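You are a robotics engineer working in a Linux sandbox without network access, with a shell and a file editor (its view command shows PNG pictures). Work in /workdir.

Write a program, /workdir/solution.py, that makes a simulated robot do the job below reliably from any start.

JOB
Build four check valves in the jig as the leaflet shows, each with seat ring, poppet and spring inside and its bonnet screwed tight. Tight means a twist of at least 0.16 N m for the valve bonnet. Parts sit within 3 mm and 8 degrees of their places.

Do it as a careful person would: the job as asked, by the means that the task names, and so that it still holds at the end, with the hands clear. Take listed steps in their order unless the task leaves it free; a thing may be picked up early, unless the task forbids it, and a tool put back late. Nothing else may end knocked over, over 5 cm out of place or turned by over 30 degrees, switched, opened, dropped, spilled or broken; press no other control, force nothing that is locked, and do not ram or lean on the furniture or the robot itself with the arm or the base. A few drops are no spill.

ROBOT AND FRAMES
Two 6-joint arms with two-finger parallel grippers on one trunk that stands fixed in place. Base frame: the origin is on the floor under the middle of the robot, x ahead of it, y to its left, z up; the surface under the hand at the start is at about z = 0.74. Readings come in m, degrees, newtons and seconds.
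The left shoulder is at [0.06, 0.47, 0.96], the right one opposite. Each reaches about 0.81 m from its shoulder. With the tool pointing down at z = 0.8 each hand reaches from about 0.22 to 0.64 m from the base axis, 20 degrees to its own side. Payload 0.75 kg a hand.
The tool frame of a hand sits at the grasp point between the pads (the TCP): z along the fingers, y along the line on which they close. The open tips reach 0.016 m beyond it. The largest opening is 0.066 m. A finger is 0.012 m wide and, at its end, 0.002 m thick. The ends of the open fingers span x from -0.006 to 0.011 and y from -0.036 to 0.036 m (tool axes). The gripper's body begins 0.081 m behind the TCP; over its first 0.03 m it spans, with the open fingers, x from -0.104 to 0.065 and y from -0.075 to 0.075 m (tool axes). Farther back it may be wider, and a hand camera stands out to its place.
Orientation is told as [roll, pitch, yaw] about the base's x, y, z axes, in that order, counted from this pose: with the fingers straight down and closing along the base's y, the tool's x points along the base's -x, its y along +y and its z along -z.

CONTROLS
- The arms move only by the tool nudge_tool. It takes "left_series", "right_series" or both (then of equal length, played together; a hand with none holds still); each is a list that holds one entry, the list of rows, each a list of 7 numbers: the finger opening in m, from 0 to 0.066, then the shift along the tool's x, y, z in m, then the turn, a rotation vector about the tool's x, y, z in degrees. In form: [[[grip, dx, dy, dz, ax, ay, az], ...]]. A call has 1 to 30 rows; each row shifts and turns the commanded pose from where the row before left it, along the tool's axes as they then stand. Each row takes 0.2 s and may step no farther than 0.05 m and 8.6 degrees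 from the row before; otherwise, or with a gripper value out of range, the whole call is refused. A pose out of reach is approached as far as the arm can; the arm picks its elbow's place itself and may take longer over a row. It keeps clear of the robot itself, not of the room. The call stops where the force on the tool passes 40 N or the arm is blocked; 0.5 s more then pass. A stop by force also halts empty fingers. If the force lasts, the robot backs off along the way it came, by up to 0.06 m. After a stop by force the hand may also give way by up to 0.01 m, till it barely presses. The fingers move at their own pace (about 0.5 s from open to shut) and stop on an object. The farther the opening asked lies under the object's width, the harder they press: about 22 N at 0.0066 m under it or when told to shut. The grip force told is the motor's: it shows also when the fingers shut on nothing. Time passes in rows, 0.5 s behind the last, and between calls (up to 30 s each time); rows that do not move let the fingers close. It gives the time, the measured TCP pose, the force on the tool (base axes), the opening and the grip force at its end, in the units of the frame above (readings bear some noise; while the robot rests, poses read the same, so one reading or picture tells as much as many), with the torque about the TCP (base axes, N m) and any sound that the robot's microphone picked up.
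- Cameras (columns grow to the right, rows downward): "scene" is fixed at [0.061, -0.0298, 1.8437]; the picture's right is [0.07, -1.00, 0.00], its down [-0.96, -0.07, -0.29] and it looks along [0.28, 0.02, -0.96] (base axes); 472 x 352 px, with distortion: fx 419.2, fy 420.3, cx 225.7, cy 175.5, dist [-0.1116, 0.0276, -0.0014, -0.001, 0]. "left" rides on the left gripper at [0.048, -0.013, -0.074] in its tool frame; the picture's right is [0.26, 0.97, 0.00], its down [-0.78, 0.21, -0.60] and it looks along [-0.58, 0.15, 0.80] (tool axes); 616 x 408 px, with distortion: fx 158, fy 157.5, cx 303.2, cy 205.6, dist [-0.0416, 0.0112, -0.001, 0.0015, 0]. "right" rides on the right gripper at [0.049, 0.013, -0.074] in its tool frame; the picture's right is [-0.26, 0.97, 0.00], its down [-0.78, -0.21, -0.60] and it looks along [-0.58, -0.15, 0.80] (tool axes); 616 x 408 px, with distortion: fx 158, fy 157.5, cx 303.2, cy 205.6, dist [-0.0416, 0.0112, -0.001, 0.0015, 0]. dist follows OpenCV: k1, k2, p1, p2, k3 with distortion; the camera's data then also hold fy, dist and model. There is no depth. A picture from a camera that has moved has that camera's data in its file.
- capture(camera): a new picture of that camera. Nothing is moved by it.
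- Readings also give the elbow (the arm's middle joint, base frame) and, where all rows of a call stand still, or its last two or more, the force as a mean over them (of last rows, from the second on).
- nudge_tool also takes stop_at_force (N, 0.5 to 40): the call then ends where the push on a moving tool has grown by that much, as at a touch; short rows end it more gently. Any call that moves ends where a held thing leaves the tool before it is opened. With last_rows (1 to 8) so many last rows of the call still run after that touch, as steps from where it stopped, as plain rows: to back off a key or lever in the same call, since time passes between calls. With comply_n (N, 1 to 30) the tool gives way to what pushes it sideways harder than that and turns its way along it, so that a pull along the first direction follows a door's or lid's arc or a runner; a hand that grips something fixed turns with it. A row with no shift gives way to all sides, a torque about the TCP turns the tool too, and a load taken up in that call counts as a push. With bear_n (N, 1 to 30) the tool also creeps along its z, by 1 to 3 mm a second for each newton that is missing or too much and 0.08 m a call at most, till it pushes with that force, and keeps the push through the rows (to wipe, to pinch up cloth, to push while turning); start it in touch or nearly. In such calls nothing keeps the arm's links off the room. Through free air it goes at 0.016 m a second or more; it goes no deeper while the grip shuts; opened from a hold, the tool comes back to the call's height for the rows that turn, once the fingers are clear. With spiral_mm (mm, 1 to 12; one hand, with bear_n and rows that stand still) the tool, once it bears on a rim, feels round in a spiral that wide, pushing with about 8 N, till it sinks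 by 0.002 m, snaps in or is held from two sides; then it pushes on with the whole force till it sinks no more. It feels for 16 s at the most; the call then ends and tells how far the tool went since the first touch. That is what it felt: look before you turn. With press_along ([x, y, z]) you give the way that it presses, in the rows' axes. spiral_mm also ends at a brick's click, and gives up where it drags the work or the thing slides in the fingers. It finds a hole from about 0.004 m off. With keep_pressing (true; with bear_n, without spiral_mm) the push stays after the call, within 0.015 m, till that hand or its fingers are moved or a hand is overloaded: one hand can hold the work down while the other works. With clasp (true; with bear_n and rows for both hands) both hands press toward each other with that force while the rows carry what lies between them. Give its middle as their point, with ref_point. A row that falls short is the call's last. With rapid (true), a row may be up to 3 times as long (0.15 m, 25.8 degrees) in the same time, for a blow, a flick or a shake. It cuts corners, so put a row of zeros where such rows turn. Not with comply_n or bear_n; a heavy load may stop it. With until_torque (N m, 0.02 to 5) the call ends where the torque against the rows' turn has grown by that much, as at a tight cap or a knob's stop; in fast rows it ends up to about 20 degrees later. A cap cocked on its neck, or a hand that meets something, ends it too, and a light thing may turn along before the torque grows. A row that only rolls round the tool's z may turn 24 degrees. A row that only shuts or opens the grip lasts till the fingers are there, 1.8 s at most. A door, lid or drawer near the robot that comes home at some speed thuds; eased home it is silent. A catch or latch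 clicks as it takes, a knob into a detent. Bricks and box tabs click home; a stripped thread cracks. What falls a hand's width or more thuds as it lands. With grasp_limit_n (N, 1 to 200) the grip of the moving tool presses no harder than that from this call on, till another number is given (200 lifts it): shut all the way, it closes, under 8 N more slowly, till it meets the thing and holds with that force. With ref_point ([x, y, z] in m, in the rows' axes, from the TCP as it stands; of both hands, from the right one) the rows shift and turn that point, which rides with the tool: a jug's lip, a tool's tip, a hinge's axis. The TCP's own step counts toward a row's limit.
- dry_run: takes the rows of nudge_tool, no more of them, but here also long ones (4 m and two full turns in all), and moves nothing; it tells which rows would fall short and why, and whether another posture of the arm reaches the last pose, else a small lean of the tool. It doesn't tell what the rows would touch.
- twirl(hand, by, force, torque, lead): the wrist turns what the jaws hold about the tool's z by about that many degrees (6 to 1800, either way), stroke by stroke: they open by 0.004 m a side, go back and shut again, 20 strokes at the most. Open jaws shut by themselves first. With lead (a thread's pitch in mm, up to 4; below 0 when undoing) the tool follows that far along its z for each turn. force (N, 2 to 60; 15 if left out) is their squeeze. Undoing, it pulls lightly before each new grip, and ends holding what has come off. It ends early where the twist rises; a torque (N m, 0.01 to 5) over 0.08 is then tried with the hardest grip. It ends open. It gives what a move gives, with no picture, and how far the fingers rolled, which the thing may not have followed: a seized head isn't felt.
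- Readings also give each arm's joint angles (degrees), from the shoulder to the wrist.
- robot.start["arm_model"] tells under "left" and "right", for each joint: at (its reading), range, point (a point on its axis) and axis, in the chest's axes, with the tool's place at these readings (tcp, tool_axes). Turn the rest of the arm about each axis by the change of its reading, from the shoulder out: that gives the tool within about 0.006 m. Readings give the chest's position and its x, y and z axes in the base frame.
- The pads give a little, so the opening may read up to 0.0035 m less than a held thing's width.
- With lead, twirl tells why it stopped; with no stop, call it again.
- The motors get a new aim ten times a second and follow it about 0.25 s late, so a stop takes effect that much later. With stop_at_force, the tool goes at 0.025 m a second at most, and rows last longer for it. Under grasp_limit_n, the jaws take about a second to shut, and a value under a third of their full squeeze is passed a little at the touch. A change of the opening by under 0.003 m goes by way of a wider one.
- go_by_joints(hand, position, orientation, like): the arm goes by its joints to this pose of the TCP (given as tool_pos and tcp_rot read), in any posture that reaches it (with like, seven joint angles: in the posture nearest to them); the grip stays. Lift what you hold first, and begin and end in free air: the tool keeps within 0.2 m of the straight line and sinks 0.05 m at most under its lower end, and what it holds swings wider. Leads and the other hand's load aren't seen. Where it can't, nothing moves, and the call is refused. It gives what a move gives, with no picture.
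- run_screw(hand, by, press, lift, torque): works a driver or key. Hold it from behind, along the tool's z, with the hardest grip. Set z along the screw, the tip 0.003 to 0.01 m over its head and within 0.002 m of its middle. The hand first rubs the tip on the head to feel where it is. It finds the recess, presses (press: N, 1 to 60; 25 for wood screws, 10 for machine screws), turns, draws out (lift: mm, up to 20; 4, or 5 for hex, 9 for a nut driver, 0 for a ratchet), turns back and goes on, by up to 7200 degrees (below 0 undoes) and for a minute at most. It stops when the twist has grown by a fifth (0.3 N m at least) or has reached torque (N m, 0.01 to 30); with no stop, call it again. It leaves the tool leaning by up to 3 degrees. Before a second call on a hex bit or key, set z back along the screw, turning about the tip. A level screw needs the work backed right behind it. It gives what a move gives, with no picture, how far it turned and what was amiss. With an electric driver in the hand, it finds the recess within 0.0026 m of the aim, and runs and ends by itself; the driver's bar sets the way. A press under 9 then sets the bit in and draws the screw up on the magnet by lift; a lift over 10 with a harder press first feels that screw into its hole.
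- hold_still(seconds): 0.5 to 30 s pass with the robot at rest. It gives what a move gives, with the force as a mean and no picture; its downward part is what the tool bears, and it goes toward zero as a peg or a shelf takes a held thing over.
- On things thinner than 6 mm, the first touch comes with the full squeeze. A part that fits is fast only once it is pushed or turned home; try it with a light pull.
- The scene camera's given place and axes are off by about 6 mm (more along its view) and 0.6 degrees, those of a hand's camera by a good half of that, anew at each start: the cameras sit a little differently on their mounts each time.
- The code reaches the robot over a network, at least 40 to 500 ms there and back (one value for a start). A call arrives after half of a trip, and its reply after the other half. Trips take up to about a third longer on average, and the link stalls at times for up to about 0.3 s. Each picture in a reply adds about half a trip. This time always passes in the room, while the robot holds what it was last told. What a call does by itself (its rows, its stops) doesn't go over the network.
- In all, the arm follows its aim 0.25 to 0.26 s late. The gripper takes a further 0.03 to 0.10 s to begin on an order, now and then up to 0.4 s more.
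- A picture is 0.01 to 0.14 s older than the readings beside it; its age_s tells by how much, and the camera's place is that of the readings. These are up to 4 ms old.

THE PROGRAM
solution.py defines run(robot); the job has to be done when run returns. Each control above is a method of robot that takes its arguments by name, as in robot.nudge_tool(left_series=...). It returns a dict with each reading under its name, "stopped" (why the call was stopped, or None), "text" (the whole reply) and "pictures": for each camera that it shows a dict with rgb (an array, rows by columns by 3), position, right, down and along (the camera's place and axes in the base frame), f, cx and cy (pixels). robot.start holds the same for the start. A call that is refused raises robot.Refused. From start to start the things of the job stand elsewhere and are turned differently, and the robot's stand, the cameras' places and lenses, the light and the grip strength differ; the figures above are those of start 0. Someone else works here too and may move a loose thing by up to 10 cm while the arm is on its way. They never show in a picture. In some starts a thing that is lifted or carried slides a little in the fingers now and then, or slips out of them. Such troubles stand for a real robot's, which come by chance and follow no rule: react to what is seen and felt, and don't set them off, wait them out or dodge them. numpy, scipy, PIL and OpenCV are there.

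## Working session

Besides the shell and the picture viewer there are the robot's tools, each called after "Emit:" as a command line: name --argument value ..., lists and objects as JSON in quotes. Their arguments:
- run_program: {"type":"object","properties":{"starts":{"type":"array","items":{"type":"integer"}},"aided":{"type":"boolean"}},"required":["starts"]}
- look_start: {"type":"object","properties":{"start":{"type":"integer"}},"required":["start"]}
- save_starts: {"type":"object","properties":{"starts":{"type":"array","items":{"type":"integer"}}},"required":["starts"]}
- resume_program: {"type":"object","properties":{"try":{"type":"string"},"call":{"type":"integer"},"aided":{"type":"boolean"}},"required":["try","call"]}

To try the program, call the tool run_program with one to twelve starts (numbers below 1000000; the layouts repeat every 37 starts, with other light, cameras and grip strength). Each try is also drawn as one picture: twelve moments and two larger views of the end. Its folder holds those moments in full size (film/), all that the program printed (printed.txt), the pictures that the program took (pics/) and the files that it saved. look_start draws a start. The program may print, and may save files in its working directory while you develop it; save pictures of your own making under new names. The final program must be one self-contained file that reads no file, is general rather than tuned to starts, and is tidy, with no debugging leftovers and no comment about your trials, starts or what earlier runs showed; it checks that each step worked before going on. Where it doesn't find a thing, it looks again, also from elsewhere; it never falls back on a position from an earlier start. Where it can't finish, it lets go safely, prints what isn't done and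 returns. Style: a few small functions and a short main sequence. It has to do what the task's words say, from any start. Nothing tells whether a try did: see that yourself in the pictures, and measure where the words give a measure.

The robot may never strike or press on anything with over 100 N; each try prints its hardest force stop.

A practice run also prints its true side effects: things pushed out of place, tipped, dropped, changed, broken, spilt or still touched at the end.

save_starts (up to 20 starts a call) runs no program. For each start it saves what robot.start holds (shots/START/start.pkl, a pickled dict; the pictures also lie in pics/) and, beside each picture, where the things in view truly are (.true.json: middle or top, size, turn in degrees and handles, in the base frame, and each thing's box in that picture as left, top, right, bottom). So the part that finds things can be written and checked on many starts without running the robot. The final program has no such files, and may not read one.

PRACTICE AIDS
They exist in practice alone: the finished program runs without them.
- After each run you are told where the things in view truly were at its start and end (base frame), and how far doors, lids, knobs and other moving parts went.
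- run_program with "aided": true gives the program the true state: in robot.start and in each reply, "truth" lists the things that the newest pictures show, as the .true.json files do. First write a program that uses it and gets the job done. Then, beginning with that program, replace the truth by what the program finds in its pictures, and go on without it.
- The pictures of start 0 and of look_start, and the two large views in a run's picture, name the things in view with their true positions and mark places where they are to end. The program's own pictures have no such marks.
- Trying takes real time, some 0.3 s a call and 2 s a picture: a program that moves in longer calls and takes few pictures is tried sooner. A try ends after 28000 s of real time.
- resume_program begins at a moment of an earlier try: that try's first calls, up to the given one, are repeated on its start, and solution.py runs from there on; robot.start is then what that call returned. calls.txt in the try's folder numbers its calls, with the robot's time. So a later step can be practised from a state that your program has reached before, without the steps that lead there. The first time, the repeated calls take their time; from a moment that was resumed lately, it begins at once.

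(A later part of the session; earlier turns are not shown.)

```bash
cd /workdir; cat src/c_hand.py src/d_calibrate.py
```

```text
# ---------------------------------------------------------------- the arms

OPEN = 0.066
FINGER_EDGES = np.vstack([line((-2, 0.4, 13), (-23.4, 6.3, -46), (-1, 0, 0), 30),
                          line((0, 0.1, 16), (7, 0.1, 16), (0, 0, 1), 6),
                          line((9.2, 3.9, 13), (18, 22.2, -30), (1, 1, 0), 26),
                          line((8.6, 4.9, -32), (10.3, 5.8, -41), (-1, 0, 0), 5),
                          line((11, 7.2, -54.8), (17, 7.2, -54.8), (0, 0, 1), 6)])
FINGER_BLOCKS = np.array([[(-1, 0, 16), (8.5, 0, 16), (-1, 2.6, 16), (8.6, 2.6, 16),
                           (-25, 6.5, -50), (-25, 30, -50), (20, 6, -42), (20.5, 27.5, -42)],
                          [(20, 6, -41), (20, 31, -41), (28, 7, -48), (28, 34, -48),
                           (-26, 7, -53), (-20, 8, -80), (30, 7, -75), (30, 45, -75)]]) * MM
TIP = np.array([3.7, 0, 16]) * MM
JOINT_FRICTION = np.radians([0.16, 1.35, 0.35, 0.25, 0.28, 0.25])
JOINT_SLACK = np.radians([0.05, 0.1, 0.2, 0.25, 0.25, 0.3])


def both_fingers(points, opening):
    """Rows that start with a point on one finger, for both fingers at this opening."""
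    moved = points + np.eye(points.shape[-1])[1] * opening / 2
    return np.concatenate([moved, moved * np.resize([1, -1, 1], points.shape[-1])])


class Hand:
    """One arm. Its poses are true ones: the readings corrected by what its camera has seen."""

    def __init__(self, robot, side):
        self.robot, self.side, self.sign = robot, side, 1 if side == "left" else -1
        self.reading, self.grip = robot.start, OPEN
        self.aim = self.read_pose()
        self.told_mount = inv(self.aim) @ self.camera_pose(robot.start["pictures"][side])
        self.mount = frame([0.049, -0.013 * self.sign, -0.074])
        self.mount[:3, :3] = self.told_mount[:3, :3]
        self.bend = np.zeros(9)
        self.sag = np.radians([0, -1.45, -0.4, 0, 0, 0])

    @staticmethod
    def camera_pose(picture):
        pose = frame(picture["position"])
        pose[:3, :3] = Rotation.from_matrix(np.c_[picture["right"], picture["down"], picture["along"]]).as_matrix()
        return pose

    def read(self, name):
        return np.array(self.reading[f"{self.side}_{name}"])

    def read_pose(self):
        pose = frame(self.read("tool_pos"))
        pose[:3, :3] = Rotation.from_euler("xyz", self.read("tcp_rot"), degrees=True).as_matrix() @ FINGERS_DOWN
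        return pose

    def model(self, joints, bend):
        """The tool's pose at these joint readings, given the joints' offsets and the shoulder's."""
        return frame(bend[6:]) @ forward(self.side, joints + bend[:6])

    def joints_for(self, pose):
        return inverse(self.side, frame(-self.bend[6:]) @ pose) - self.bend[:6]

    def reaches(self, pose):
        """Whether the arm gets there with room to spare, its wrist well bent."""
        if norm(pose[:3, 3] - WRIST * pose[:3, 2] - SHOULDER[self.side] - self.bend[6:]) > 0.588:
            return False
        joints = np.degrees(self.joints_for(pose))
        return joints[1] < 67 and abs(joints[3]) < 100 and 14 < joints[4] < 100 and abs(joints[5]) < 160

    @property
    def joints(self):
        return inverse(self.side, self.read_pose())

    @property
    def pose(self):
        return self.model(self.joints, self.bend)

    def look(self):
        picture = self.robot.capture(camera=self.side)["pictures"][self.side]
        joints = inverse(self.side, self.camera_pose(picture) @ inv(self.told_mount))
        view = View(picture, self.model(joints, self.bend) @ self.mount)
        view.joints, view.opening = joints, float(self.read("gripper_width"))
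        self.hide_fingers(view)
        return view

    def hide_fingers(self, view):
        view.hidden[:] = 0
        view.hidden[340:] = 1
        for block in both_fingers(FINGER_BLOCKS, view.opening):
            view.hide(block, inv(self.mount))

    def send(self, aims, rests=0, **options):
        """Step the commanded pose through these aims, then rest for some rows. False if it was stopped."""
        rows = []
        for aim in aims:
            for pose in between(self.aim, aim, 0.048, 8.4):
                step = vector(inv(self.aim) @ pose)
                shift, turn = step[:3].round(4), np.degrees(step[3:]).round(2)
                rows.append([self.grip, *shift.tolist(), *turn.tolist()])
                self.aim = self.aim @ frame(shift, np.radians(turn))
        rows += [[self.grip, 0, 0, 0, 0, 0, 0]] * rests
        for k in range(0, len(rows), 30):
            self.reading = self.robot.nudge_tool(**{f"{self.side}_series": [rows[k:k + 30]]}, **options)
            if self.reading["stopped"]:
                self.aim = self.read_pose()
                return False
        return True

    def jump(self, pose):
        """Go by the joints through free air, which also tells the commanded pose exactly."""
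        self.aim = forward(self.side, self.joints_for(pose) + self.sag)
        angles = Rotation.from_matrix(self.aim[:3, :3] @ FINGERS_DOWN).as_euler("xyz", degrees=True)
        self.reading = self.robot.go_by_joints(hand=self.side, position=self.aim[:3, 3].tolist(),
                                               orientation=angles.tolist())

    def steer(self, way, learn=0.5, rests=0, **options):
        """Go through these joint angles; a joint that is to move is led by what its friction holds it back."""
        joints, sliding, aims = self.joints, 0, []
        for wanted in way:
            joints, sliding = wanted, np.clip(sliding + (wanted - joints) / JOINT_SLACK, -1, 1)
            aims.append(forward(self.side, joints + self.sag + sliding * JOINT_FRICTION))
        arrived = self.send(aims, rests, **options)
        self.sag = self.sag + arrived * learn * np.clip(joints - self.joints, -0.02, 0.02)
        return arrived

    def move(self, *goals, pace=0.02, **options):
        """Go straight from goal to goal."""
        poses = [pose for a, b in zip((self.pose, *goals), goals) for pose in between(a, b, pace, 6)]
        return self.steer([self.joints_for(pose) for pose in poses], **options)

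    def settle(self, goal, level=0.7 * MM, height=1.5 * MM, tries=8):
        """Move until the fingertips are that near to where the goal puts them."""
        for _ in range(tries):
            self.move(goal)
            miss = at(self.pose, TIP) - at(goal, TIP)
            if norm(miss[:2]) < level and abs(miss[2]) < height:
                return True
        return False

    def set_grip(self, opening, **options):
        self.grip = float(opening)
        self.send([], 3, **options)


# ---------------------------------------------------------------- the jig, and calibration by it

PLATE = TABLE + 12 * MM
NEST = Shape((6, [(25.05, 0), (25.05, 10.4), (16.55, 10.4), (16.55, 0)]))
NESTS = np.outer([-1.5, -0.5, 0.5, 1.5], [64 * MM, 0, 0])
PLATE_EDGES = np.vstack([line((-128, 49.1 * s, 0), (128, 49.1 * s, 0), (0, -s, 0), 45) for s in (-1, 1)]
                        + [line((133.8 * s, -45, 0), (133.8 * s, 45, 0), (-s, 0, 0), 16) for s in (-1, 1)])


def follow(view, image, edges_at, pose_of, spread, reaches, least):
    """Fit x so that edges, placed in the camera's frame by pose_of(x), lie on rises of the image.

    Gives x, its information and the share of the edge points that found their rise."""
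    x = np.zeros(len(spread))
    for reach in reaches:
        edges = edges_at(pose_of(x))
        if len(edges) < 20:
            return x, np.diag(np.power(spread, -2.0)), 0
        pixels, across = view.normals(edges, pose_of(x))
        offset, rise = nearest_step(*steps_across(image, pixels, across, reach))
        weight, found = np.clip(rise / least - 0.5, 0, 1) * 3 / reach, pixels + across * offset[:, None]

        def errors(y):
            return weight * ((view.pixel(edges[:, :3], pose_of(y)) - found) * across).sum(1)
        x, information = least_squares(errors, x, spread, scale=0.6)
    return x, information, np.mean((weight > 0) & (np.abs(errors(x)) < 0.6 * weight))


def calibrate_mount(hand, views):
    """Find where the camera sits on the gripper from the outline of the open, dark fingers."""
    edges, mount = both_fingers(FINGER_EDGES, views[0].opening), hand.mount
    brightest = np.max([view.rgb.max(2) for view in views], 0)
    x, _, share = follow(views[0], np.sqrt(brightest), lambda pose: edges,
                         lambda x: inv(frame(x[:3]) @ mount @ frame(turn=x[3:])),
                         [4 * MM] * 3 + [0.006] * 3, (14, 10, 6, 4, 2, 2), 0.7)
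    hand.mount = frame(x[:3]) @ mount @ frame(turn=x[3:])
    return share


def jig_edges(view, pose):
    """The edges between the dark nests, the bright plate and the table that this view shows."""
    eye, edges = inv(pose)[:3, 3], [PLATE_EDGES]
    for nest in NESTS:
        seen, outline = NEST.seen_from(eye - nest)
        edges.append(seen[outline] + np.r_[nest, np.zeros(6)])
    edges = np.vstack(edges)
    return edges[view.shows(view.pixel(edges[:, :3], pose)) & (at(pose, edges[:, :3])[:, 2] > 0.02)]


def track_jig(view, pose, reaches=(4, 2, 1.5), spread=(3 * MM, 0.01)):
    """The jig's pose in the camera's frame, refined from a guess, with information and share found."""
    x, information, share = follow(view, view.rgb[..., 0], lambda p: jig_edges(view, p),
                                   lambda x: frame(x[:3], x[3:]) @ pose, np.repeat(spread, 3), reaches, 12)
    return frame(x[:3], x[3:]) @ pose, information, share


def find_jig(view):
    """Look for four dark rings in a row; give the jig's pose in the camera's frame, or None."""
    grid = np.stack(np.meshgrid(np.arange(0.33, 0.7, 2 * MM), np.arange(-0.36, 0.32, 2 * MM), PLATE + 5 * MM), -1)[:, :, 0]
    radius = np.hypot(*np.mgrid[-17:18, -17:18]) * 2
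    likeness = cv2.matchTemplate(sample(view.rgb[..., 0], view.pixel(grid)),
                                 np.float32(np.abs(radius - 22) > 6.5), cv2.TM_CCOEFF_NORMED)
    peaks = (likeness == cv2.dilate(likeness, np.ones((15, 15)))) & (likeness > 0.3)
    rings, score, best = grid[17:-17, 17:-17][peaks], likeness[peaks], (0, None)
    for a in rings:
        for b in rings[(np.abs(rings - a - [0, 0.192, 0]) < 0.04).all(1)]:
            gaps = norm(np.linspace(a, b, 4)[:, None] - rings, axis=2)
            if gaps.min(1).max() < 7 * MM:
                best = max(best, (score[gaps.argmin(1)].sum(), rings[gaps.argmin(1)]), key=lambda c: c[0])
    if best[1] is None:
        return None
    guess = inv(view.pose) @ frame(np.r_[best[1].mean(0)[:2], PLATE], [0, 0, np.pi / 2])
    x, _ = least_squares(lambda x: (view.pixel(NESTS + 5 * MM * UP, frame(x[:3], x[3:]) @ guess)
                                    - view.pixel(best[1])).ravel(), np.zeros(6), [0.02] * 3 + [0.07] * 3)
    pose, _, share = track_jig(view, frame(x[:3], x[3:]) @ guess, (8, 8, 5, 3, 2, 1.5), (0.02, 0.1))
    return pose if share > 0.6 else None


def bearing(hand, point):
    """The direction from a hand's shoulder to a point, in degrees."""
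    dx, dy = (point - SHOULDER[hand.side])[:2]
    return np.degrees(np.arctan2(dy, dx))


def tips_at(point, lean, heading):
    return leaning(point, lean, heading) @ frame(-TIP)


def fit_arms(sightings, jig):
    """Fit each arm's bends, and the jig's place, to where the cameras saw the jig."""
    hands = list(dict.fromkeys(hand for hand, *_ in sightings))

    def jig_pose(x):
        return frame([x[0], x[1], PLATE], x[2] * UP)

    def errors(x):
        bends = dict(zip(hands, x[3:].reshape(-1, 9)))
        return np.concatenate([weight @ vector(inv(hand.model(joints, bends[hand]) @ hand.mount) @ jig_pose(x) @ inv(seen))
                               for hand, joints, seen, weight in sightings])
    x, _ = least_squares(errors, np.r_[jig[:2, 3], vector(jig)[5], np.concatenate([h.bend for h in hands])],
                         np.r_[1e3, 1e3, 1e3, np.tile([0.02, 0.02, 0.03, 0.05, 0.05, 0.05, 2 * MM, 2 * MM, 3 * MM], len(hands))],
                         scale=3)
    for hand, bend in zip(hands, x[3:].reshape(-1, 9)):
        hand.bend = bend
    return jig_pose(x)


def sighting(hand, view, guess, reaches=(8, 5, 3, 2, 1.5)):
    seen, information, share = track_jig(view, guess, reaches, (8 * MM, 0.03))
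    spread = inv(information) + np.diag(np.repeat([0.7 * MM, 0.004], 3)) ** 2
    return [(hand, view.joints, seen, np.linalg.cholesky(inv(spread)).T)] if share > 0.55 else []


def calibrate(hand, sightings):
    """Find the jig with this hand's camera and view it from several postures. Gives the jig's pose."""
    s, views = hand.sign, []
    for x, y, lean in ((0.42, 0.07, 35), (0.47, 0.12, 40), (0.38, 0.02, 30), (0.4, 0.16, 45)):
        hand.move(tips_at([x, y * s, 0.93], lean, -25 * s), rests=1)
        views.append(hand.look())
        seen = find_jig(views[-1])
        if seen is not None:
            break
    else:
        raise Stuck("the jig is not to be seen")
    sightings += sighting(hand, views[-1], seen)
    jig = fit_arms(sightings, views[-1].pose @ seen)
    for back, side, height, lean, heading in ((0.05, 0.06, 0.15, 30, -45), (0.02, 0.1, 0.14, 32, -75), (0.04, 0.05, 0.12, 35, -15),
                                              (0.15, 0.2, 0.15, 45, -25), (0.06, 0.16, 0.13, 25, -40), (0.03, 0.07, 0.11, 30, -45)):
        hand.move(tips_at(jig[:3, 3] + [-back, side * s, height], lean, heading * s), rests=1)
        views.append(hand.look())
        sightings += sighting(hand, views[-1], inv(views[-1].pose) @ jig)
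        jig = fit_arms(sightings, jig)
    if calibrate_mount(hand, views) < 0.5 or sum(h is hand for h, *_ in sightings) < 4:
        raise Stuck(f"the {hand.side} camera could not be calibrated")
    return fit_arms(sightings, jig)
```

```bash
cd /workdir; cat src/e_parts.py src/f_bench.py
```

```text
# ---------------------------------------------------------------- the parts, and finding them

def prism(radius, low, high, sides=24):
    """The corners of an upright prism given in mm; radius is the distance of its sides."""
    angle = (np.arange(2 * sides) + 0.5) * 2 * np.pi / sides
    radius = radius / np.cos(np.pi / sides)
    return np.c_[radius * np.cos(angle), radius * np.sin(angle), np.repeat([low, high], sides)] * MM


class Kind:
    """A kind of part: where and how wide it is gripped (mm), its shape, and its look in its material's map."""

    def __init__(self, name, material, grip_height, grip_width, shape, patches):
        self.name, self.material, self.shape, self.patches = name, material, shape, patches
        self.grip_height, self.grip_width, self.six_sided = grip_height * MM, grip_width * MM, material == "brass"
        self.radius, self.height = norm(shape.points[:, :2], axis=1).max(), shape.points[:, 2].max()


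BODY = Kind("body", "brass", 21, 29,
            Shape((6, [(16, 0), (16, 14), (0, 14), (0, 0)]),
                  (48, [(15, 14), (15, 26), (14.1, 27), (14.1, 38), (13.3, 40), (11.5, 40), (11.5, 14)])),
            [(1, prism(16, 0, 14, 6)), (1, prism(14.3, 14, 40)), (1.6, prism(11.5, 40, 40))])
RING = Kind("seat ring", "white", 5.5, 21, Shape((48, [(10.5, 0), (10.5, 6.8), (10, 7.3), (6.1, 7.3), (6.1, 0)])),
            [(0.2, prism(10.5, 0, 7)), (1, prism(10.5, 7, 7)), (-0.3, prism(6.1, 7, 7))])
POPPET = Kind("poppet", "steel", 19.5, 9.2,
              Shape((48, [(9.25, 0), (10, 0.8), (10, 5.4), (4.6, 5.4), (4.6, 23.6), (3.5, 26), (0, 26), (0, 0)])),
              [(1, prism(10, 1, 5.4)), (1, prism(4.6, 5, 26))])
SPRING = Kind("spring", "dark", 16, 15.5, Shape((48, [(7.75, 0), (7.75, 20), (5.6, 20), (5.6, 0)])),
              [(1, prism(7.75, 0, 20))])
BONNET = Kind("bonnet", "brass", 13, 34,
              Shape((6, [(17, 0), (17, 22), (0, 22), (0, 0)]),
                    (48, [(15.2, 22), (15.2, 23.5), (13.4, 25.6), (7.3, 25.6), (7.3, 44), (6.9, 46), (4.1, 46), (4.1, 22)])),
              [(1, prism(17, 0, 22, 6)), (1, prism(7.3, 22, 46)), (0.3, prism(4.1, 46, 46))])
KINDS = BODY, RING, POPPET, SPRING, BONNET


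def materials(view):
    """How much each pixel looks like each material, judged against the green of the table."""
    r, g, b = np.moveaxis(view.rgb + 1, 2, 0)
    table = (g > 1.12 * r) & (g > 0.95 * b) & (b > 0.9 * r) & (g > 50) & (view.hidden == 0)
    green = np.median(view.rgb[table], 0) if table.sum() > 500 else np.float32([115, 150, 150])
    r, g, b = np.moveaxis((view.rgb + 1) / green, 2, 0)

    def ramp(value, low, high):
        return np.clip((value - low) / (high - low), 0, 1)
    brass, warm = ramp((r - b) / (r + b), 0.17, 0.35), (r - g) / (r + g)
    return {"brass": brass * (1 + 0.6 * ramp(warm, 0.24, 0.32)), "white": r * (1 - brass),
            "steel": ramp(warm, 0.01, 0.1) * ramp(g, 0.45, 0.65) * (1 - brass),
            "dark": ramp(np.maximum(r * 0.8, b), 0.85, 0.45)}


def table_grid(low, high, height):
    x, y = np.meshgrid(*(np.arange(a, b, 2 * MM) for a, b in zip(low, high)))
    return np.dstack([x, y, np.full_like(x, height)])


def peaks(likeness, least):
    return (likeness == cv2.dilate(likeness, np.ones((13, 13)))) & (likeness > least)


def match(view, image, kind, pose, reach):
    """Slide a part's look by up to reach pixels over its material's map. Gives the best likeness and pose."""
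    outlines = [view.pixel(at(pose, corners)) for _, corners in kind.patches]
    corners = np.vstack(outlines)
    margin = 2 + 0.12 * np.ptp(corners, axis=0).min()
    low, high = np.int32(corners.min(0) - margin), np.int32(corners.max(0) + margin + 2)
    if np.mean(view.shows(corners)) < 0.9:
        return 0, pose
    look = np.zeros((high - low)[::-1] * 3, np.float32)
    for (value, _), outline in zip(kind.patches, outlines):
        cv2.fillConvexPoly(look, cv2.convexHull(np.int32(((outline - low) * 3 + 1) * 16)), value, shift=4)
    look = cv2.GaussianBlur(look, (0, 0), 2)[1::3, 1::3]
    window = cv2.getRectSubPix(image, (high - low + 2 * reach).tolist(), ((low + high - 1) / 2).tolist())
    _, likeness, _, place = cv2.minMaxLoc(cv2.matchTemplate(window, look, cv2.TM_CCOEFF_NORMED))
    middle = pose[:3, 3] + kind.height / 2 * UP
    slope = (view.pixel(middle + np.eye(3)[:2] * MM) - view.pixel(middle)) / MM
    return likeness, frame(np.r_[np.linalg.solve(slope.T, np.subtract(place, reach)), 0]) @ pose


def detect(view, kinds=KINDS):
    """The upright parts that a view shows, best first, as (likeness, kind, pose)."""
    eye, maps, found = view.pose[:3, 3], materials(view), []
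    far = 1.4 * (eye[2] - TABLE)
    for kind in kinds:
        grid = table_grid(np.maximum(eye[:2] - far, (0.2, -0.62)), np.minimum(eye[:2] + far, (0.83, 0.58)),
                          TABLE + kind.height / 2)
        radius, pixels = np.hypot(*np.mgrid[-17:18, -17:18]) * 2 * MM - kind.radius, view.pixel(grid)
        inner, outer = radius < 0, np.abs(radius - 8 * MM) < 5 * MM
        contrast = cv2.filter2D(sample(maps["steel" if kind is RING else kind.material], pixels), -1,
                                inner / inner.sum() - outer / outer.sum())
        spots = peaks(contrast, 0.4) & view.shows(pixels) & (norm(grid[..., :2] - eye[:2], axis=2) < far)
        for spot, strength in zip(grid[spots], contrast[spots]):
            reach = int(kind.height / 3 * view.focal[0] / norm(spot - eye)) + 2
            pose = match(view, maps[kind.material], kind, frame(np.r_[spot[:2], TABLE + 2 * MM]), reach)[1]
            likeness, pose = max((match(view, maps[kind.material], kind, pose @ frame(turn=yaw * UP), 2)
                                  for yaw in np.radians(range(0, 60 if kind.six_sided else 1, 10))), key=first)
            found.append((likeness + 0.17 * (kind is RING) + min(0, strength - 0.6), kind, pose))
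    return apart([f for f in found if f[0] > 0.7])


def first(row):
    return row[0]


def apart(found):
    """Of things found at one place, keep the likeliest."""
    kept = []
    for row in sorted(found, key=first, reverse=True):
        if all(norm(row[2][:2, 3] - other[2][:2, 3]) > 24 * MM for other in kept):
            kept.append(row)
    return kept


def track(view, kind, pose, spread, reaches=(3, 2, 1.5)):
    """Refine a part's pose by its edges; spread is its doubt in its own axes (mm, degrees). Gives pose and share."""
    middle = frame(kind.grip_height * UP)

    def placed(x):
        return pose @ middle @ frame(x[:3], x[3:]) @ inv(middle)

    def edges_at(seen):
        edges, outline = kind.shape.seen_from(inv(seen)[:3, 3])
        return edges[view.shows(view.pixel(edges[:, :3], seen)) & (outline | (kind is not SPRING))]
    x, _, share = follow(view, view.rgb, edges_at, lambda x: inv(view.pose) @ placed(x),
                         0.3 * np.r_[np.multiply(spread[:3], MM), np.radians(spread[3:])] + 1e-6, reaches, 14)
    return placed(x), share


# ---------------------------------------------------------------- the bench, and choosing grasps

def walls(x0, y0, x1, y1):
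    return [(x0, y0, x1, y0, 12, 2), (x0, y1, x1, y1, 12, 2), (x0, y0, x0, y1, 12, 2), (x1, y0, x1, y1, 12, 2)]


def box_points(x, y, z, step=16):
    axes = [np.linspace(a, b, 2 + int(abs(b - a) / step)) for a, b in (x, y, z)]
    return np.stack(np.meshgrid(*axes), -1).reshape(-1, 3) * MM


# Keep-out blocks round the jig (ahead, left; mm): two corners, top, rounding.
FURNITURE = MM * np.array(
    [(-50, -134, 50, 134, 12, 0), (0, -96, 0, 96, 22.5, 29), (-130, -900, 70, -440, 70, 0), (-160, 610, 90, 900, 60, 0)]
    + walls(-188, 173, 79, 353) + walls(-188, -343, 79, -163)
    + [(115 + 0.577 * z, y0, 320, y1, z + 10, 0) for z in range(0, 270, 15) for y0, y1 in ((-212, 212), (-950, -528), (555, 980))])
FINGER_POINTS = np.vstack([np.linspace(FINGER_BLOCKS[0, :4], FINGER_BLOCKS[0, 4:], 8).reshape(-1, 3), FINGER_BLOCKS[1]])
GRIPPER_POINTS = np.vstack([box_points((-25, 25), (-75, 75), (-81, -115), 25), box_points((-108, -60), (-21, 21), (-90, -140), 30),
                            box_points((45, 72), (-23, 23), (-70, -95), 12), box_points((-35, 35), (-35, 35), (-130, -200), 40)])
LEANS, HEADINGS = range(10, 41, 5), np.arange(-130, 131, 5)
TRAVEL = TABLE + 0.135


def yaw_of(pose):
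    return np.degrees(np.arctan2(pose[1, 0], pose[0, 0]))


def heading_of(tool):
    return np.degrees(np.arctan2(-tool[0, 1], tool[1, 1]))


class Part:
    def __init__(self, kind, pose):
        self.kind, self.pose = kind, pose

    @property
    def grip_point(self):
        return at(self.pose, self.kind.grip_height * UP)


class Bench:
    """What is known to stand where: the jig, the loose parts, and the parts in each nest."""

    def __init__(self, hands, jig):
        self.hands, self.jig, self.loose, self.valves = hands, jig, [], [[] for _ in NESTS]
        self.station = jig @ frame([0, 0, TABLE - PLATE], -np.pi / 2 * UP)

    @property
    def parts(self):
        return self.loose + sum(self.valves, [])

    def blocks(self, but=()):
        rows = []
        for part in self.parts:
            if part not in but:
                x, y, z = at(inv(self.station), part.pose[:3, 3])
                rows.append((x, y, x, y, z + part.kind.height, part.kind.radius))
        return np.vstack([FURNITURE, *rows])

    def room(self, points, blocks):
        """The least distance between these points and the blocks."""
        p = at(inv(self.station), points)[:, None]
        flat = norm(np.maximum(np.maximum(blocks[:, :2] - p[..., :2], p[..., :2] - blocks[:, 2:4]), 0), axis=2)
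        return np.hypot(np.maximum(flat - blocks[:, 5], 0), np.maximum(p[..., 2] - blocks[:, 4], 0)).min()

    def costs(self, hand, point, lean, opening, but):
        """For each heading, how awkward it is to have the fingertips at a point (infinite if impossible)."""
        costs, blocks = np.full(len(HEADINGS), np.inf), self.blocks(but)
        fingers, ahead = both_fingers(FINGER_POINTS, opening), bearing(hand, point)
        for k in np.flatnonzero(np.abs(HEADINGS - ahead) < 80):
            pose = tips_at(point, lean, HEADINGS[k])
            if hand.reaches(pose) and hand.reaches(frame(0.06 * UP) @ pose):
                room = min(1.5 * self.room(at(pose, fingers), blocks), self.room(at(pose, GRIPPER_POINTS), blocks))
                if room > 3 * MM:
                    costs[k] = (30 * MM / min(room, 30 * MM)) + ((HEADINGS[k] - ahead) / 50) ** 2
        return costs

    def travel(self, hand, goal):
        """Go over everything to a pose, keeping back from the leaflet."""
        if norm(at(goal, TIP)[:2] - at(hand.pose, TIP)[:2]) < 0.03:
            return hand.move(goal, rests=1)
        way = []
        for pose in (hand.pose, goal):
            tip = at(pose, TIP)
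            high = frame(max(0, TRAVEL - tip[2]) * UP) @ pose
            way.append([high, frame([min(0, self.jig[0, 3] + 0.06 - tip[0]), 0, 0]) @ high])
        return hand.move(*way[0], *way[1][::-1], goal, rests=1, pace=0.04)
```

```bash
cd /workdir; cat e6.py; cat logwrap.py; cat state.py
```

```text
def park(h): h.move(tips_at([.33,.36*h.sign,.97],0,-20*h.sign),pace=.04)
def setup(robot):
    H=[Hand(robot,s) for s in SHOULDER]; S=[]; V=[]
    for h in H: h.jump(tips_at([.33,.36*h.sign,.97],0,-20*h.sign))
    for h in H:
        jig=calibrate(h,S); h.grip=0
        for x,y,lean,hd in ((.48,.1,20,-10),(.33,.1,8,-10),(.33,.36,8,0),(.47,.36,15,0),(.61,.36,24,0)):
            h.move(tips_at([x,y*h.sign,.94],lean,hd*h.sign),rests=1); note('survey'); V.append((h,h.look()))
        park(h)
    note('cal',{h.side:(h.bend,h.mount) for h in H},jig); print('jig',vector(jig),len(S))
    B=Bench(H,jig); F=[]
    for h,v in V: v.pose=h.model(v.joints,h.bend)@h.mount; F+=detect(v)
    F=[f for f in apart(F) if (np.abs(at(inv(jig),f[2][:3,3])[:2])>(.135,.055)).any()]
    for k in KINDS: B.loose+=[Part(k,p) for l,kk,p in F if kk is k][:4]
    return B
def mm(p): return (np.asarray(p)*1e3).round(1)
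def tr(robot,p):
    if not robot.truth: return None
    t=min(robot.truth,key=lambda t:norm(np.array(t['centre'])-p)); return t['name'],t['centre'],t['foot_top_z'],t['tilt'],t['yaw']
def flat(pose): return frame(pose[:3,3],np.radians(yaw_of(pose))*UP)
def pick(B,h,part,lean,heading):
    k=part.kind; h.grip=k.grip_width+16*MM
    B.travel(h,tips_at(part.pose[:3,3]+(k.height+.04)*UP,lean,heading)); note('hover',k.name,part.pose); v=h.look()
    like,_,pose=min(detect(v,[k]),key=lambda f:norm(f[2][:3,3]-part.pose[:3,3])); print(' pick',k.name,h.side,lean,heading,'like',round(like,2),mm(pose[:3,3]),mm(pose[:3,3]-part.pose[:3,3]))
    y0=yaw_of(part.pose); pose=pose@frame(turn=UP*np.radians(np.round((y0-yaw_of(pose))/60)*60))
    part.pose,sh=track(v,k,pose,[4,4,3,0,0,8*k.six_sided]); print('  ',mm(part.pose[:3,3]),round(yaw_of(part.pose),1),round(sh,2)); note('fit',k.name,part.pose)
    h.move(tips_at(part.pose[:3,3]+(k.height+.012)*UP,lean,heading),rests=1); v=h.look()
    part.pose,sh=track(v,k,part.pose,[2,2,2,0,0,3*k.six_sided]); print('  ',mm(part.pose[:3,3]),round(yaw_of(part.pose),1),round(sh,2)); note('fit',k.name,part.pose)
    if k is BONNET: heading+=(yaw_of(part.pose)-heading)%60-30
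    for n in range(3):
        ok=h.settle(tips_at(part.grip_point,lean,heading),1.3*MM,.8*MM,12); v=h.look()
        part.pose,sh=track(v,k,part.pose,[1,1,1,0,0,2*k.six_sided]); miss=at(h.pose,TIP)-part.grip_point; print('  ',mm(part.pose[:3,3]),round(yaw_of(part.pose),1),round(sh,2),ok,mm(miss)); note('fit',k.name,part.pose)
        if norm(miss)<2*MM: break
    h.set_grip(0); held=inv(h.pose)@part.pose; held=frame([0,-at(held,k.grip_height*UP)[1],0])@held
    print('   grip',h.read('gripper_width'),h.read('grasp_force')); B.loose.remove(part)
    h.move(frame(.04*UP)@h.pose,rests=1); return in_hand(h,h.look(),k,held)
def in_hand(h,v,k,held):
    tool=v.pose@inv(h.mount); pose,sh=track(v,k,tool@held,[1,1,1,3,3,3*k.six_sided]); note('fit',k.name,pose); new=inv(tool)@pose; d=vector(inv(held)@new)
    print('   held',mm(at(new,k.grip_height*UP)-TIP),'change',mm(d[:3]),np.degrees(d[3:]).round(1),round(sh,2)); v.hide(at(pose,k.shape.points)); return new
SEAT={BODY:(0,8.4),RING:(14,40),POPPET:(22,40),SPRING:(27.4,48),BONNET:(28,40)}
def locate(B,h,v,n,jig):
    for p in B.parts: v.hide(at(jig@inv(B.jig)@p.pose,p.kind.shape.points)) if p not in B.valves[n] else 0
    keep=v.hidden.copy()
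    for p in B.valves[n]: v.hide(at(jig@inv(B.jig)@p.pose,p.kind.shape.points))
    seen,_,sh=track_jig(v,inv(v.pose)@jig,(5,3,2,1.5)); v.hidden=keep; new=v.pose@seen; note('jig',new)
    print('   jig',mm(at(new,NESTS[n])-at(jig,NESTS[n])),np.degrees(vector(inv(jig)@new)[3:]).round(1),round(sh,2),end=' ')
    nest=new@frame(NESTS[n]+FLOOR*UP)
    if B.valves[n]:
        body,sh=track(v,BODY,nest,[1,1,1,0,0,2]); note('fit','body',body); print('body',mm(at(inv(nest),body[:3,3])),round(sh,2),end=''); nest=body
    print(); return new,nest
def place(robot,B,h,k,held,n,heading):
    seat,rim=np.array(SEAT[k])*MM; jig=B.jig; nest=jig@frame(NESTS[n]+FLOOR*UP)
    def goal(z,dx=0,dy=0):
        g=nest@frame([dx,dy,z])@inv(held); turn=heading-heading_of(g)
        return nest@frame([dx,dy,z],UP*np.radians(np.round(turn/60)*60 if k is BODY else turn))@inv(held)
    def where(q=None): return at(inv(nest)@h.model(h.joints if q is None else q,h.bend)@held,np.zeros(3))
    def dipped(q,depth):
        e=np.eye(6)[1]; return q+e*depth/((where(q)-where(q+e*1e-3))[2]/1e-3)
    B.travel(h,goal(rim+.025)); v=h.look(); held=in_hand(h,v,k,held); jig,nest=locate(B,h,v,n,jig); print('   at',mm(where()))
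    for t in range(8):
        h.move(goal(rim+.006),rests=1)
        if t%3==0: v=h.look(); held=in_hand(h,v,k,held); jig,nest=locate(B,h,v,n,jig)
        for i in range(12):
            z=where()[2]-rim; miss=where(dipped(h.joints,z))
            if norm(miss[:2])<.5*MM and 1*MM<z<6*MM: break
            h.steer([dipped(h.joints_for(goal(rim)),-(z if 2*MM<z<5*MM else 3.5*MM))],learn=.3)
        print('   peck',i,mm(miss),round(z*1e3,1),end='')
        for i in range(4):
            h.steer([dipped(h.joints,where()[2]-rim+(3+i)*MM)],learn=0); print(' ->',mm(where()-rim*UP),end='')
            if where()[2]<rim-1.7*MM: break
        print()
        if where()[2]<rim-1.7*MM: break
    depth={BODY:0,RING:rim-2*MM,POPPET:seat+2*MM,SPRING:seat+8*MM,BONNET:.030}[k]; stall=0
    while where()[2]>depth+1*MM and stall<3:
        z=where()[2]; h.move(goal(z-(3+stall)*MM),learn=0); stall=stall+1 if z-where()[2]<.7*MM else 0; print('   ',mm(where()),end='')
    print()
    v=h.look(); held=in_hand(h,v,k,held); jig,nest=locate(B,h,v,n,jig); print('   at',mm(where()))
    if k is BONNET: return nest,held
    h.set_grip(k.grip_width+10*MM); h.move(frame(.05*UP)@h.pose,rests=1); note('after'); h.look(); print('   truth',tr(robot,at(nest,(seat+k.height/2)*UP)))
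    B.valves[n].append(Part(k,B.jig@frame(NESTS[n]+(seat+FLOOR)*UP)))
FLOOR=2*MM
def plan(B,k,n):
    best=[]; nest=B.jig@frame(NESTS[n]+SEAT[k][0]*MM*UP)
    for h in B.hands:
        for lean in LEANS:
            put=B.costs(h,at(nest,k.grip_height*UP),lean,k.grip_width+10*MM,B.valves[n])
            if k is BONNET: put=np.max([np.roll(put,s) for s in range(-6,7)],0)
            if not np.isfinite(put).any(): continue
            for p in B.loose:
                if p.kind is not k: continue
                take=B.costs(h,p.grip_point,lean,k.grip_width+16*MM,[p]); c=take[:,None]+put+lean/15
                if k is BODY: c[np.abs((HEADINGS[:,None]-yaw_of(p.pose)-HEADINGS+yaw_of(nest)+30)%60-30)>2.5]=np.inf
                if k is BONNET: c[np.abs((HEADINGS-yaw_of(p.pose))%60-30)>2.5]=np.inf
                i,j=np.unravel_index(c.argmin(),c.shape); best.append((c[i,j],h,p,lean,HEADINGS[i],HEADINGS[j]))
    return min(best,key=first)
def run(robot):
    B=setup(robot); last=None
    n=int(np.argmin(np.abs(at(B.jig,NESTS)[:,1]+.05)))
    for k in KINDS:
        c,h,p,lean,a,b=plan(B,k,n); print('plan',k.name,n,c,h.side,lean,a,b)
        if last not in (None,h): B.travel(last,tips_at([.33,.36*last.sign,.97],0,-20*last.sign))
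        last=h; r=place(robot,B,h,k,pick(B,h,p,lean,a),n,b)
    checkpoint('screw',B,h,r,n)


import pickle
np.set_printoptions(precision=4, suppress=True, linewidth=200)
LOG = []
def note(*a): LOG.append(('note', {}, {'note': a}))
class Logged:
    def __init__(s, r):
        s.r = r; s.start = r.start; s.Refused = r.Refused; LOG.append(('start', {}, r.start)); s.truth = r.start.get('truth')
    def __getattr__(s, n):
        def f(**k):
            r = getattr(s.r, n)(**k); LOG.append((n, k, r)); s.truth = r.get('truth', s.truth)
            odd = [l for l in r['text'].split('\n') if not l.startswith(('left', 'right', 'chest', 'time', 'truth', 'stops so', 'stopped'))] if n != 'capture' else []
            if odd or r['stopped']: print('   !', len(LOG), n, r['stopped'], str(odd)[:300])
            return r
        return f
_run = run
import base64, copy
def checkpoint(name, B, *more):
    keep = [(h.robot, h.reading) for h in B.hands]
    for h in B.hands: h.robot = h.reading = None
    class P(pickle.Pickler):
        def persistent_id(s, o): return o.name if isinstance(o, Kind) else '#'+o.__name__ if isinstance(o, type) and globals().get(o.__name__) is o and 'scipy' not in o.__module__ else None
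    import io; f = io.BytesIO(); P(f).dump((B, *more)); note('checkpoint', name, sum(n not in ('note', 'start') for n, k, r in LOG), f.getvalue())
    for h, k in zip(B.hands, keep): h.robot, h.reading = k
def restore(robot):
    class U(pickle.Unpickler):
        def persistent_load(s, o): return globals()[o[1:]] if o[0]=='#' else [k for k in KINDS if k.name == o][0]
    import io; x = U(io.BytesIO(base64.b64decode(STATE))).load()
    for h in x[0].hands: h.robot, h.reading = robot, robot.start
    note('cal', {h.side: (h.bend, h.mount) for h in x[0].hands}, x[0].jig)
    return x
def run(robot):
    try: _run(Logged(robot))
    finally: pickle.dump(LOG, open('log.pkl', 'wb'))
import sys,pickle,base64
L=pickle.load(open(sys.argv[1]+'/log.pkl','rb'))
C=[r['note'] for n,k,r in L if n=='note' and r['note'][0]=='checkpoint']
c=[c for c in C if c[1]==sys.argv[2]][-1]
open('solution.py','a').write('\nSTATE=%r\n'%base64.b64encode(c[3]).decode()); print('resume at call',c[2])
```

```bash
cd /workdir; cat devlib.py; echo ------; cat e12.py; echo -----; cat e13.py; echo; ls runs; ls shots | wc -l
```

```text
import glob,pickle,json,sys
for _f in sorted(glob.glob('/workdir/src/[a-y]_*.py')): exec(compile(open(_f).read(),_f,'exec'))
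np.set_printoptions(precision=4,suppress=True,linewidth=200)
def save(n,im): cv2.imwrite(n,np.clip(im[...,::-1] if im.ndim==3 else im,0,255).astype(np.uint8))
def draw(view,items,sc=3,crop=None,gamma=1,r=4):
    rgb=view.rgb if crop is None else cv2.getRectSubPix(view.rgb,(crop[2],crop[3]),(crop[0]+(crop[2]-1)/2,crop[1]+(crop[3]-1)/2))
    o=np.array([0,0] if crop is None else crop[:2])
    im=np.clip(cv2.resize(255*(rgb/255)**gamma,None,fx=sc,fy=sc,interpolation=cv2.INTER_CUBIC),0,255).astype(np.uint8)
    for uv,col in items:
        for p in np.reshape(uv,(-1,2)):
            if np.abs(p).max()<2000: cv2.circle(im,tuple(np.round(((p-o+.5)*sc-.5)*4).astype(int).tolist()),r,col,-1,cv2.LINE_AA,2)
    return im
def tile(ims,n):
    h=max(i.shape[0] for i in ims); w=max(i.shape[1] for i in ims)
    ims=[np.pad(i,((0,h-i.shape[0]),(0,w-i.shape[1]),(0,0))) for i in ims]; ims+=[ims[0]*0]*(-len(ims)%n)
    return np.vstack([np.hstack(ims[i:i+n]) for i in range(0,len(ims),n)])
def label(im,t):
    im=np.ascontiguousarray(im); cv2.putText(im,t,(3,13),0,.45,(0,0,0),3); cv2.putText(im,t,(3,13),0,.45,(255,255,0),1); return im
class Fake:
    def __init__(s,start): s.start=start; s.next=None
    def capture(s,camera): return s.next
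def replay(run):
    L=load_log(run); rb=Fake(L[0][2]); H={h:Hand(rb,h) for h in SHOULDER}
    for n,k,r in L[1:]:
        if n=='capture':
            rb.next=r; h=H[k['camera']]; v=h.look(); v.hand=h; v.truth=r.get('truth'); yield v
        elif 'left_tool_pos' in r:
            for h in H.values(): h.reading=r
def replay(run):
    L=load_log(run); rb=Fake(L[0][2]); H={h:Hand(rb,h) for h in SHOULDER}; tag=None; jig=None
    cal=[r['note'] for n,k,r in L if n=='note' and r['note'][0]=='cal']
    if cal:
        for s,(b,m) in cal[0][1].items(): H[s].bend,H[s].mount=b,m
        jig=cal[0][2]
    for i,(n,k,r) in enumerate(L):
        if n=='note': tag=r['note']
        elif n=='capture':
            rb.next=r; h=H[k['camera']]; v=h.look(); v.hand=h; v.truth=r.get('truth'); v.tag=tag; v.jig=jig; v.i=i; tag=None; yield v
        elif 'left_tool_pos' in r:
            for h in H.values(): h.reading=r
def motions(run):
    L=load_log(run); rb=Fake(L[0][2]); H={h:Hand(rb,h) for h in SHOULDER}
    for i,(n,k,r) in enumerate(L):
        if 'left_tool_pos' not in r or n=='start': continue
        for h in H.values(): h.reading=r
        if n=='go_by_joints':
            h=H[k['hand']]; h.aim=frame(k['position']); h.aim[:3,:3]=Rotation.from_euler('xyz',k['orientation'],degrees=True).as_matrix()@FINGERS_DOWN
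        if n=='nudge_tool':
            h=H['left' if 'left_series' in k else 'right']; rows=k[h.side+'_series'][0]
            for w in rows: h.aim=h.aim@frame(w[1:4],np.radians(w[4:]))
            if r['stopped']: h.aim=h.read_pose()
            yield i,h,rows,inverse(h.side,h.aim),h.joints
def notes(run):
    L=load_log(run); out={}; last=None
    for i,(n,k,r) in enumerate(L):
        if n=='capture': last=i; out[i]=[]
        elif n=='note' and last is not None: out[last].append(r['note'])
    return out
KN={k.name:k for k in KINDS}
def overlay(v,ns):
    it=[]
    for n in ns:
        if n[0]=='fit':
            T=inv(v.pose)@n[2]; e,o=KN[n[1]].shape.seen_from(inv(T)[:3,3]); it.append((v.pixel(e[:,:3],T),(255,0,0)))
        if n[0]=='jig': T=inv(v.pose)@n[1]; it.append((v.pixel(jig_edges(v,T)[:,:3],T),(0,0,255)))
    return it

_load=pickle.load
def load_log(run):
    L=_load(open(run+'/log.pkl','rb'))
    if len(L[0][2].get('pictures',{}))<3:
        st=_load(open(sorted(glob.glob('/workdir/runs/0*_start'+run.split('start')[1]+'/log.pkl'),key=lambda f:(len(_load(open(f,'rb'))[0][2].get('pictures',{}))==3,f))[-1],'rb'))[0][2]
        L[0]=('start',{},st)
    return L
------
def mm(p): return (np.asarray(p)*1e3).round(1)
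def tb(robot,p):
    T=[t for t in robot.truth or [] if norm(np.array(t['centre'][:2])-p[:2])<.02 and t['name'] in('valve bonnet','valve body')]
    return [(t['name'][6:],t['foot_top_z'][0],t['yaw']) for t in T]
def state(h,body):
    w=at(inv(body)@h.pose,TIP); M=h.read('moment')
    return 'at %s hd %.1f Mv %.2f Mz %.2f w %.1f g %.0f'%(mm(w),heading_of(h.pose),M[2],M@h.pose[:3,2],h.read('gripper_width')*1e3,h.read('grasp_force'))
def run(robot):
    B,h,bonnet,body,z=restore(robot); lean=35; z=.030
    def goal(hd): return tips_at(body[:3,3]+(z+BONNET.grip_height)*UP,lean,hd)
    def turn(a,**o):
        ok=h.move(*[goal(x) for x in np.linspace(heading_of(h.pose),a,int(abs(heading_of(h.pose)-a)/5)+2)[1:]],learn=.3,rests=4,**o); print('   ',ok,state(h,body)); return ok
    for s in range(3):
        h.set_grip(0); print('g',state(h,body)); ok=turn(10,until_torque=.25); h.look(); print(tb(robot,body[:3,3]))
        if not ok: break
        h.set_grip(.052); turn(70); h.settle(goal(70),1*MM,1*MM,3)
    for i in range(3): h.send([],6); print('   rest',state(h,body))
    for limit in (10,15,200,200):
        h.set_grip(.052); v=h.look(); t=tb(robot,body[:3,3]); hd=60+(t[1][2]+0-60)%60-30; print(limit,t,hd); turn(hd); h.settle(goal(hd),1*MM,1*MM,3)
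        h.set_grip(0,grasp_limit_n=limit); print('g',state(h,body))
        for a in (4,8,12,17,24,32): turn(hd-a)
    h.set_grip(.052); h.look(); print(tb(robot,body[:3,3]))
-----
def run(robot):
    global JOINT_FRICTION
    B,=restore(robot); h=B.hands[1]; h.grip=0; rng=np.random.default_rng(0); P=at(B.jig,NESTS[1])+.07*UP; F0=JOINT_FRICTION.copy()
    send0=h.send
    for lean,hd in ((20,50),):
      B.travel(h,tips_at(P,lean,hd)); h.settle(tips_at(P,lean,hd),1*MM,1*MM,5)
      for name,rows,rests,fr,learn in (('as is',1,0,1,.5),('4 rows',4,0,1,.5),('4 rows, wrist .4',4,0,.4,.5),('1 row, wrist .4',1,0,.4,.5),('8 rows',8,0,1,.5),('4 rows, learn .2',4,0,1,.2),('4 rows rests',4,3,1,.2)):
        JOINT_FRICTION=F0*[1,1,1,fr,fr,fr]
        def send(aims,r=0,**o):
            d=vector(inv(h.aim)@aims[0]); return send0([h.aim@frame(d[:3]*k/rows,d[3:]*k/rows) for k in range(1,rows)]+aims,rests,**o)
        h.send=send; E=[]; Q=[]
        for i in range(36):
            g=tips_at(P+rng.normal(size=3)*[.0007,.0007,0]-UP*(i%4)*.003,lean,hd); h.move(g,learn=learn); a=np.radians(hd)
            E.append(np.array([[np.cos(a),np.sin(a),0],[-np.sin(a),np.cos(a),0],UP])@(at(h.pose,TIP)-at(g,TIP))*1e3); Q.append(np.degrees(h.joints-h.joints_for(g)))
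        E=np.array(E)[4:]; k=np.arange(32)%4>0; print(name,'rms down',np.sqrt((E[k]**2).mean(0)).round(2),'mean',E[k].mean(0).round(2),'up',np.sqrt((E[~k]**2).mean(0)).round(2),'joints',np.std(Q[4:],0).round(2))

003_start1
004_start0
005_start0
006_start0
006_start1
007_start0
008_start0
009_start0
010_start1
010_start10
010_start11
010_start12
010_start2
010_start3
010_start4
010_start5
010_start6
010_start7
010_start8
010_start9
011_start2
011_start3
011_start9
012_start2
012_start9
013_start2
013_start9
014_start9
015_start2
015_start7
015_start9
016_start9
017_start9
018_start9
019_start7
019_start9
020_start7
021_start7
022_start9
023_start7
37
```

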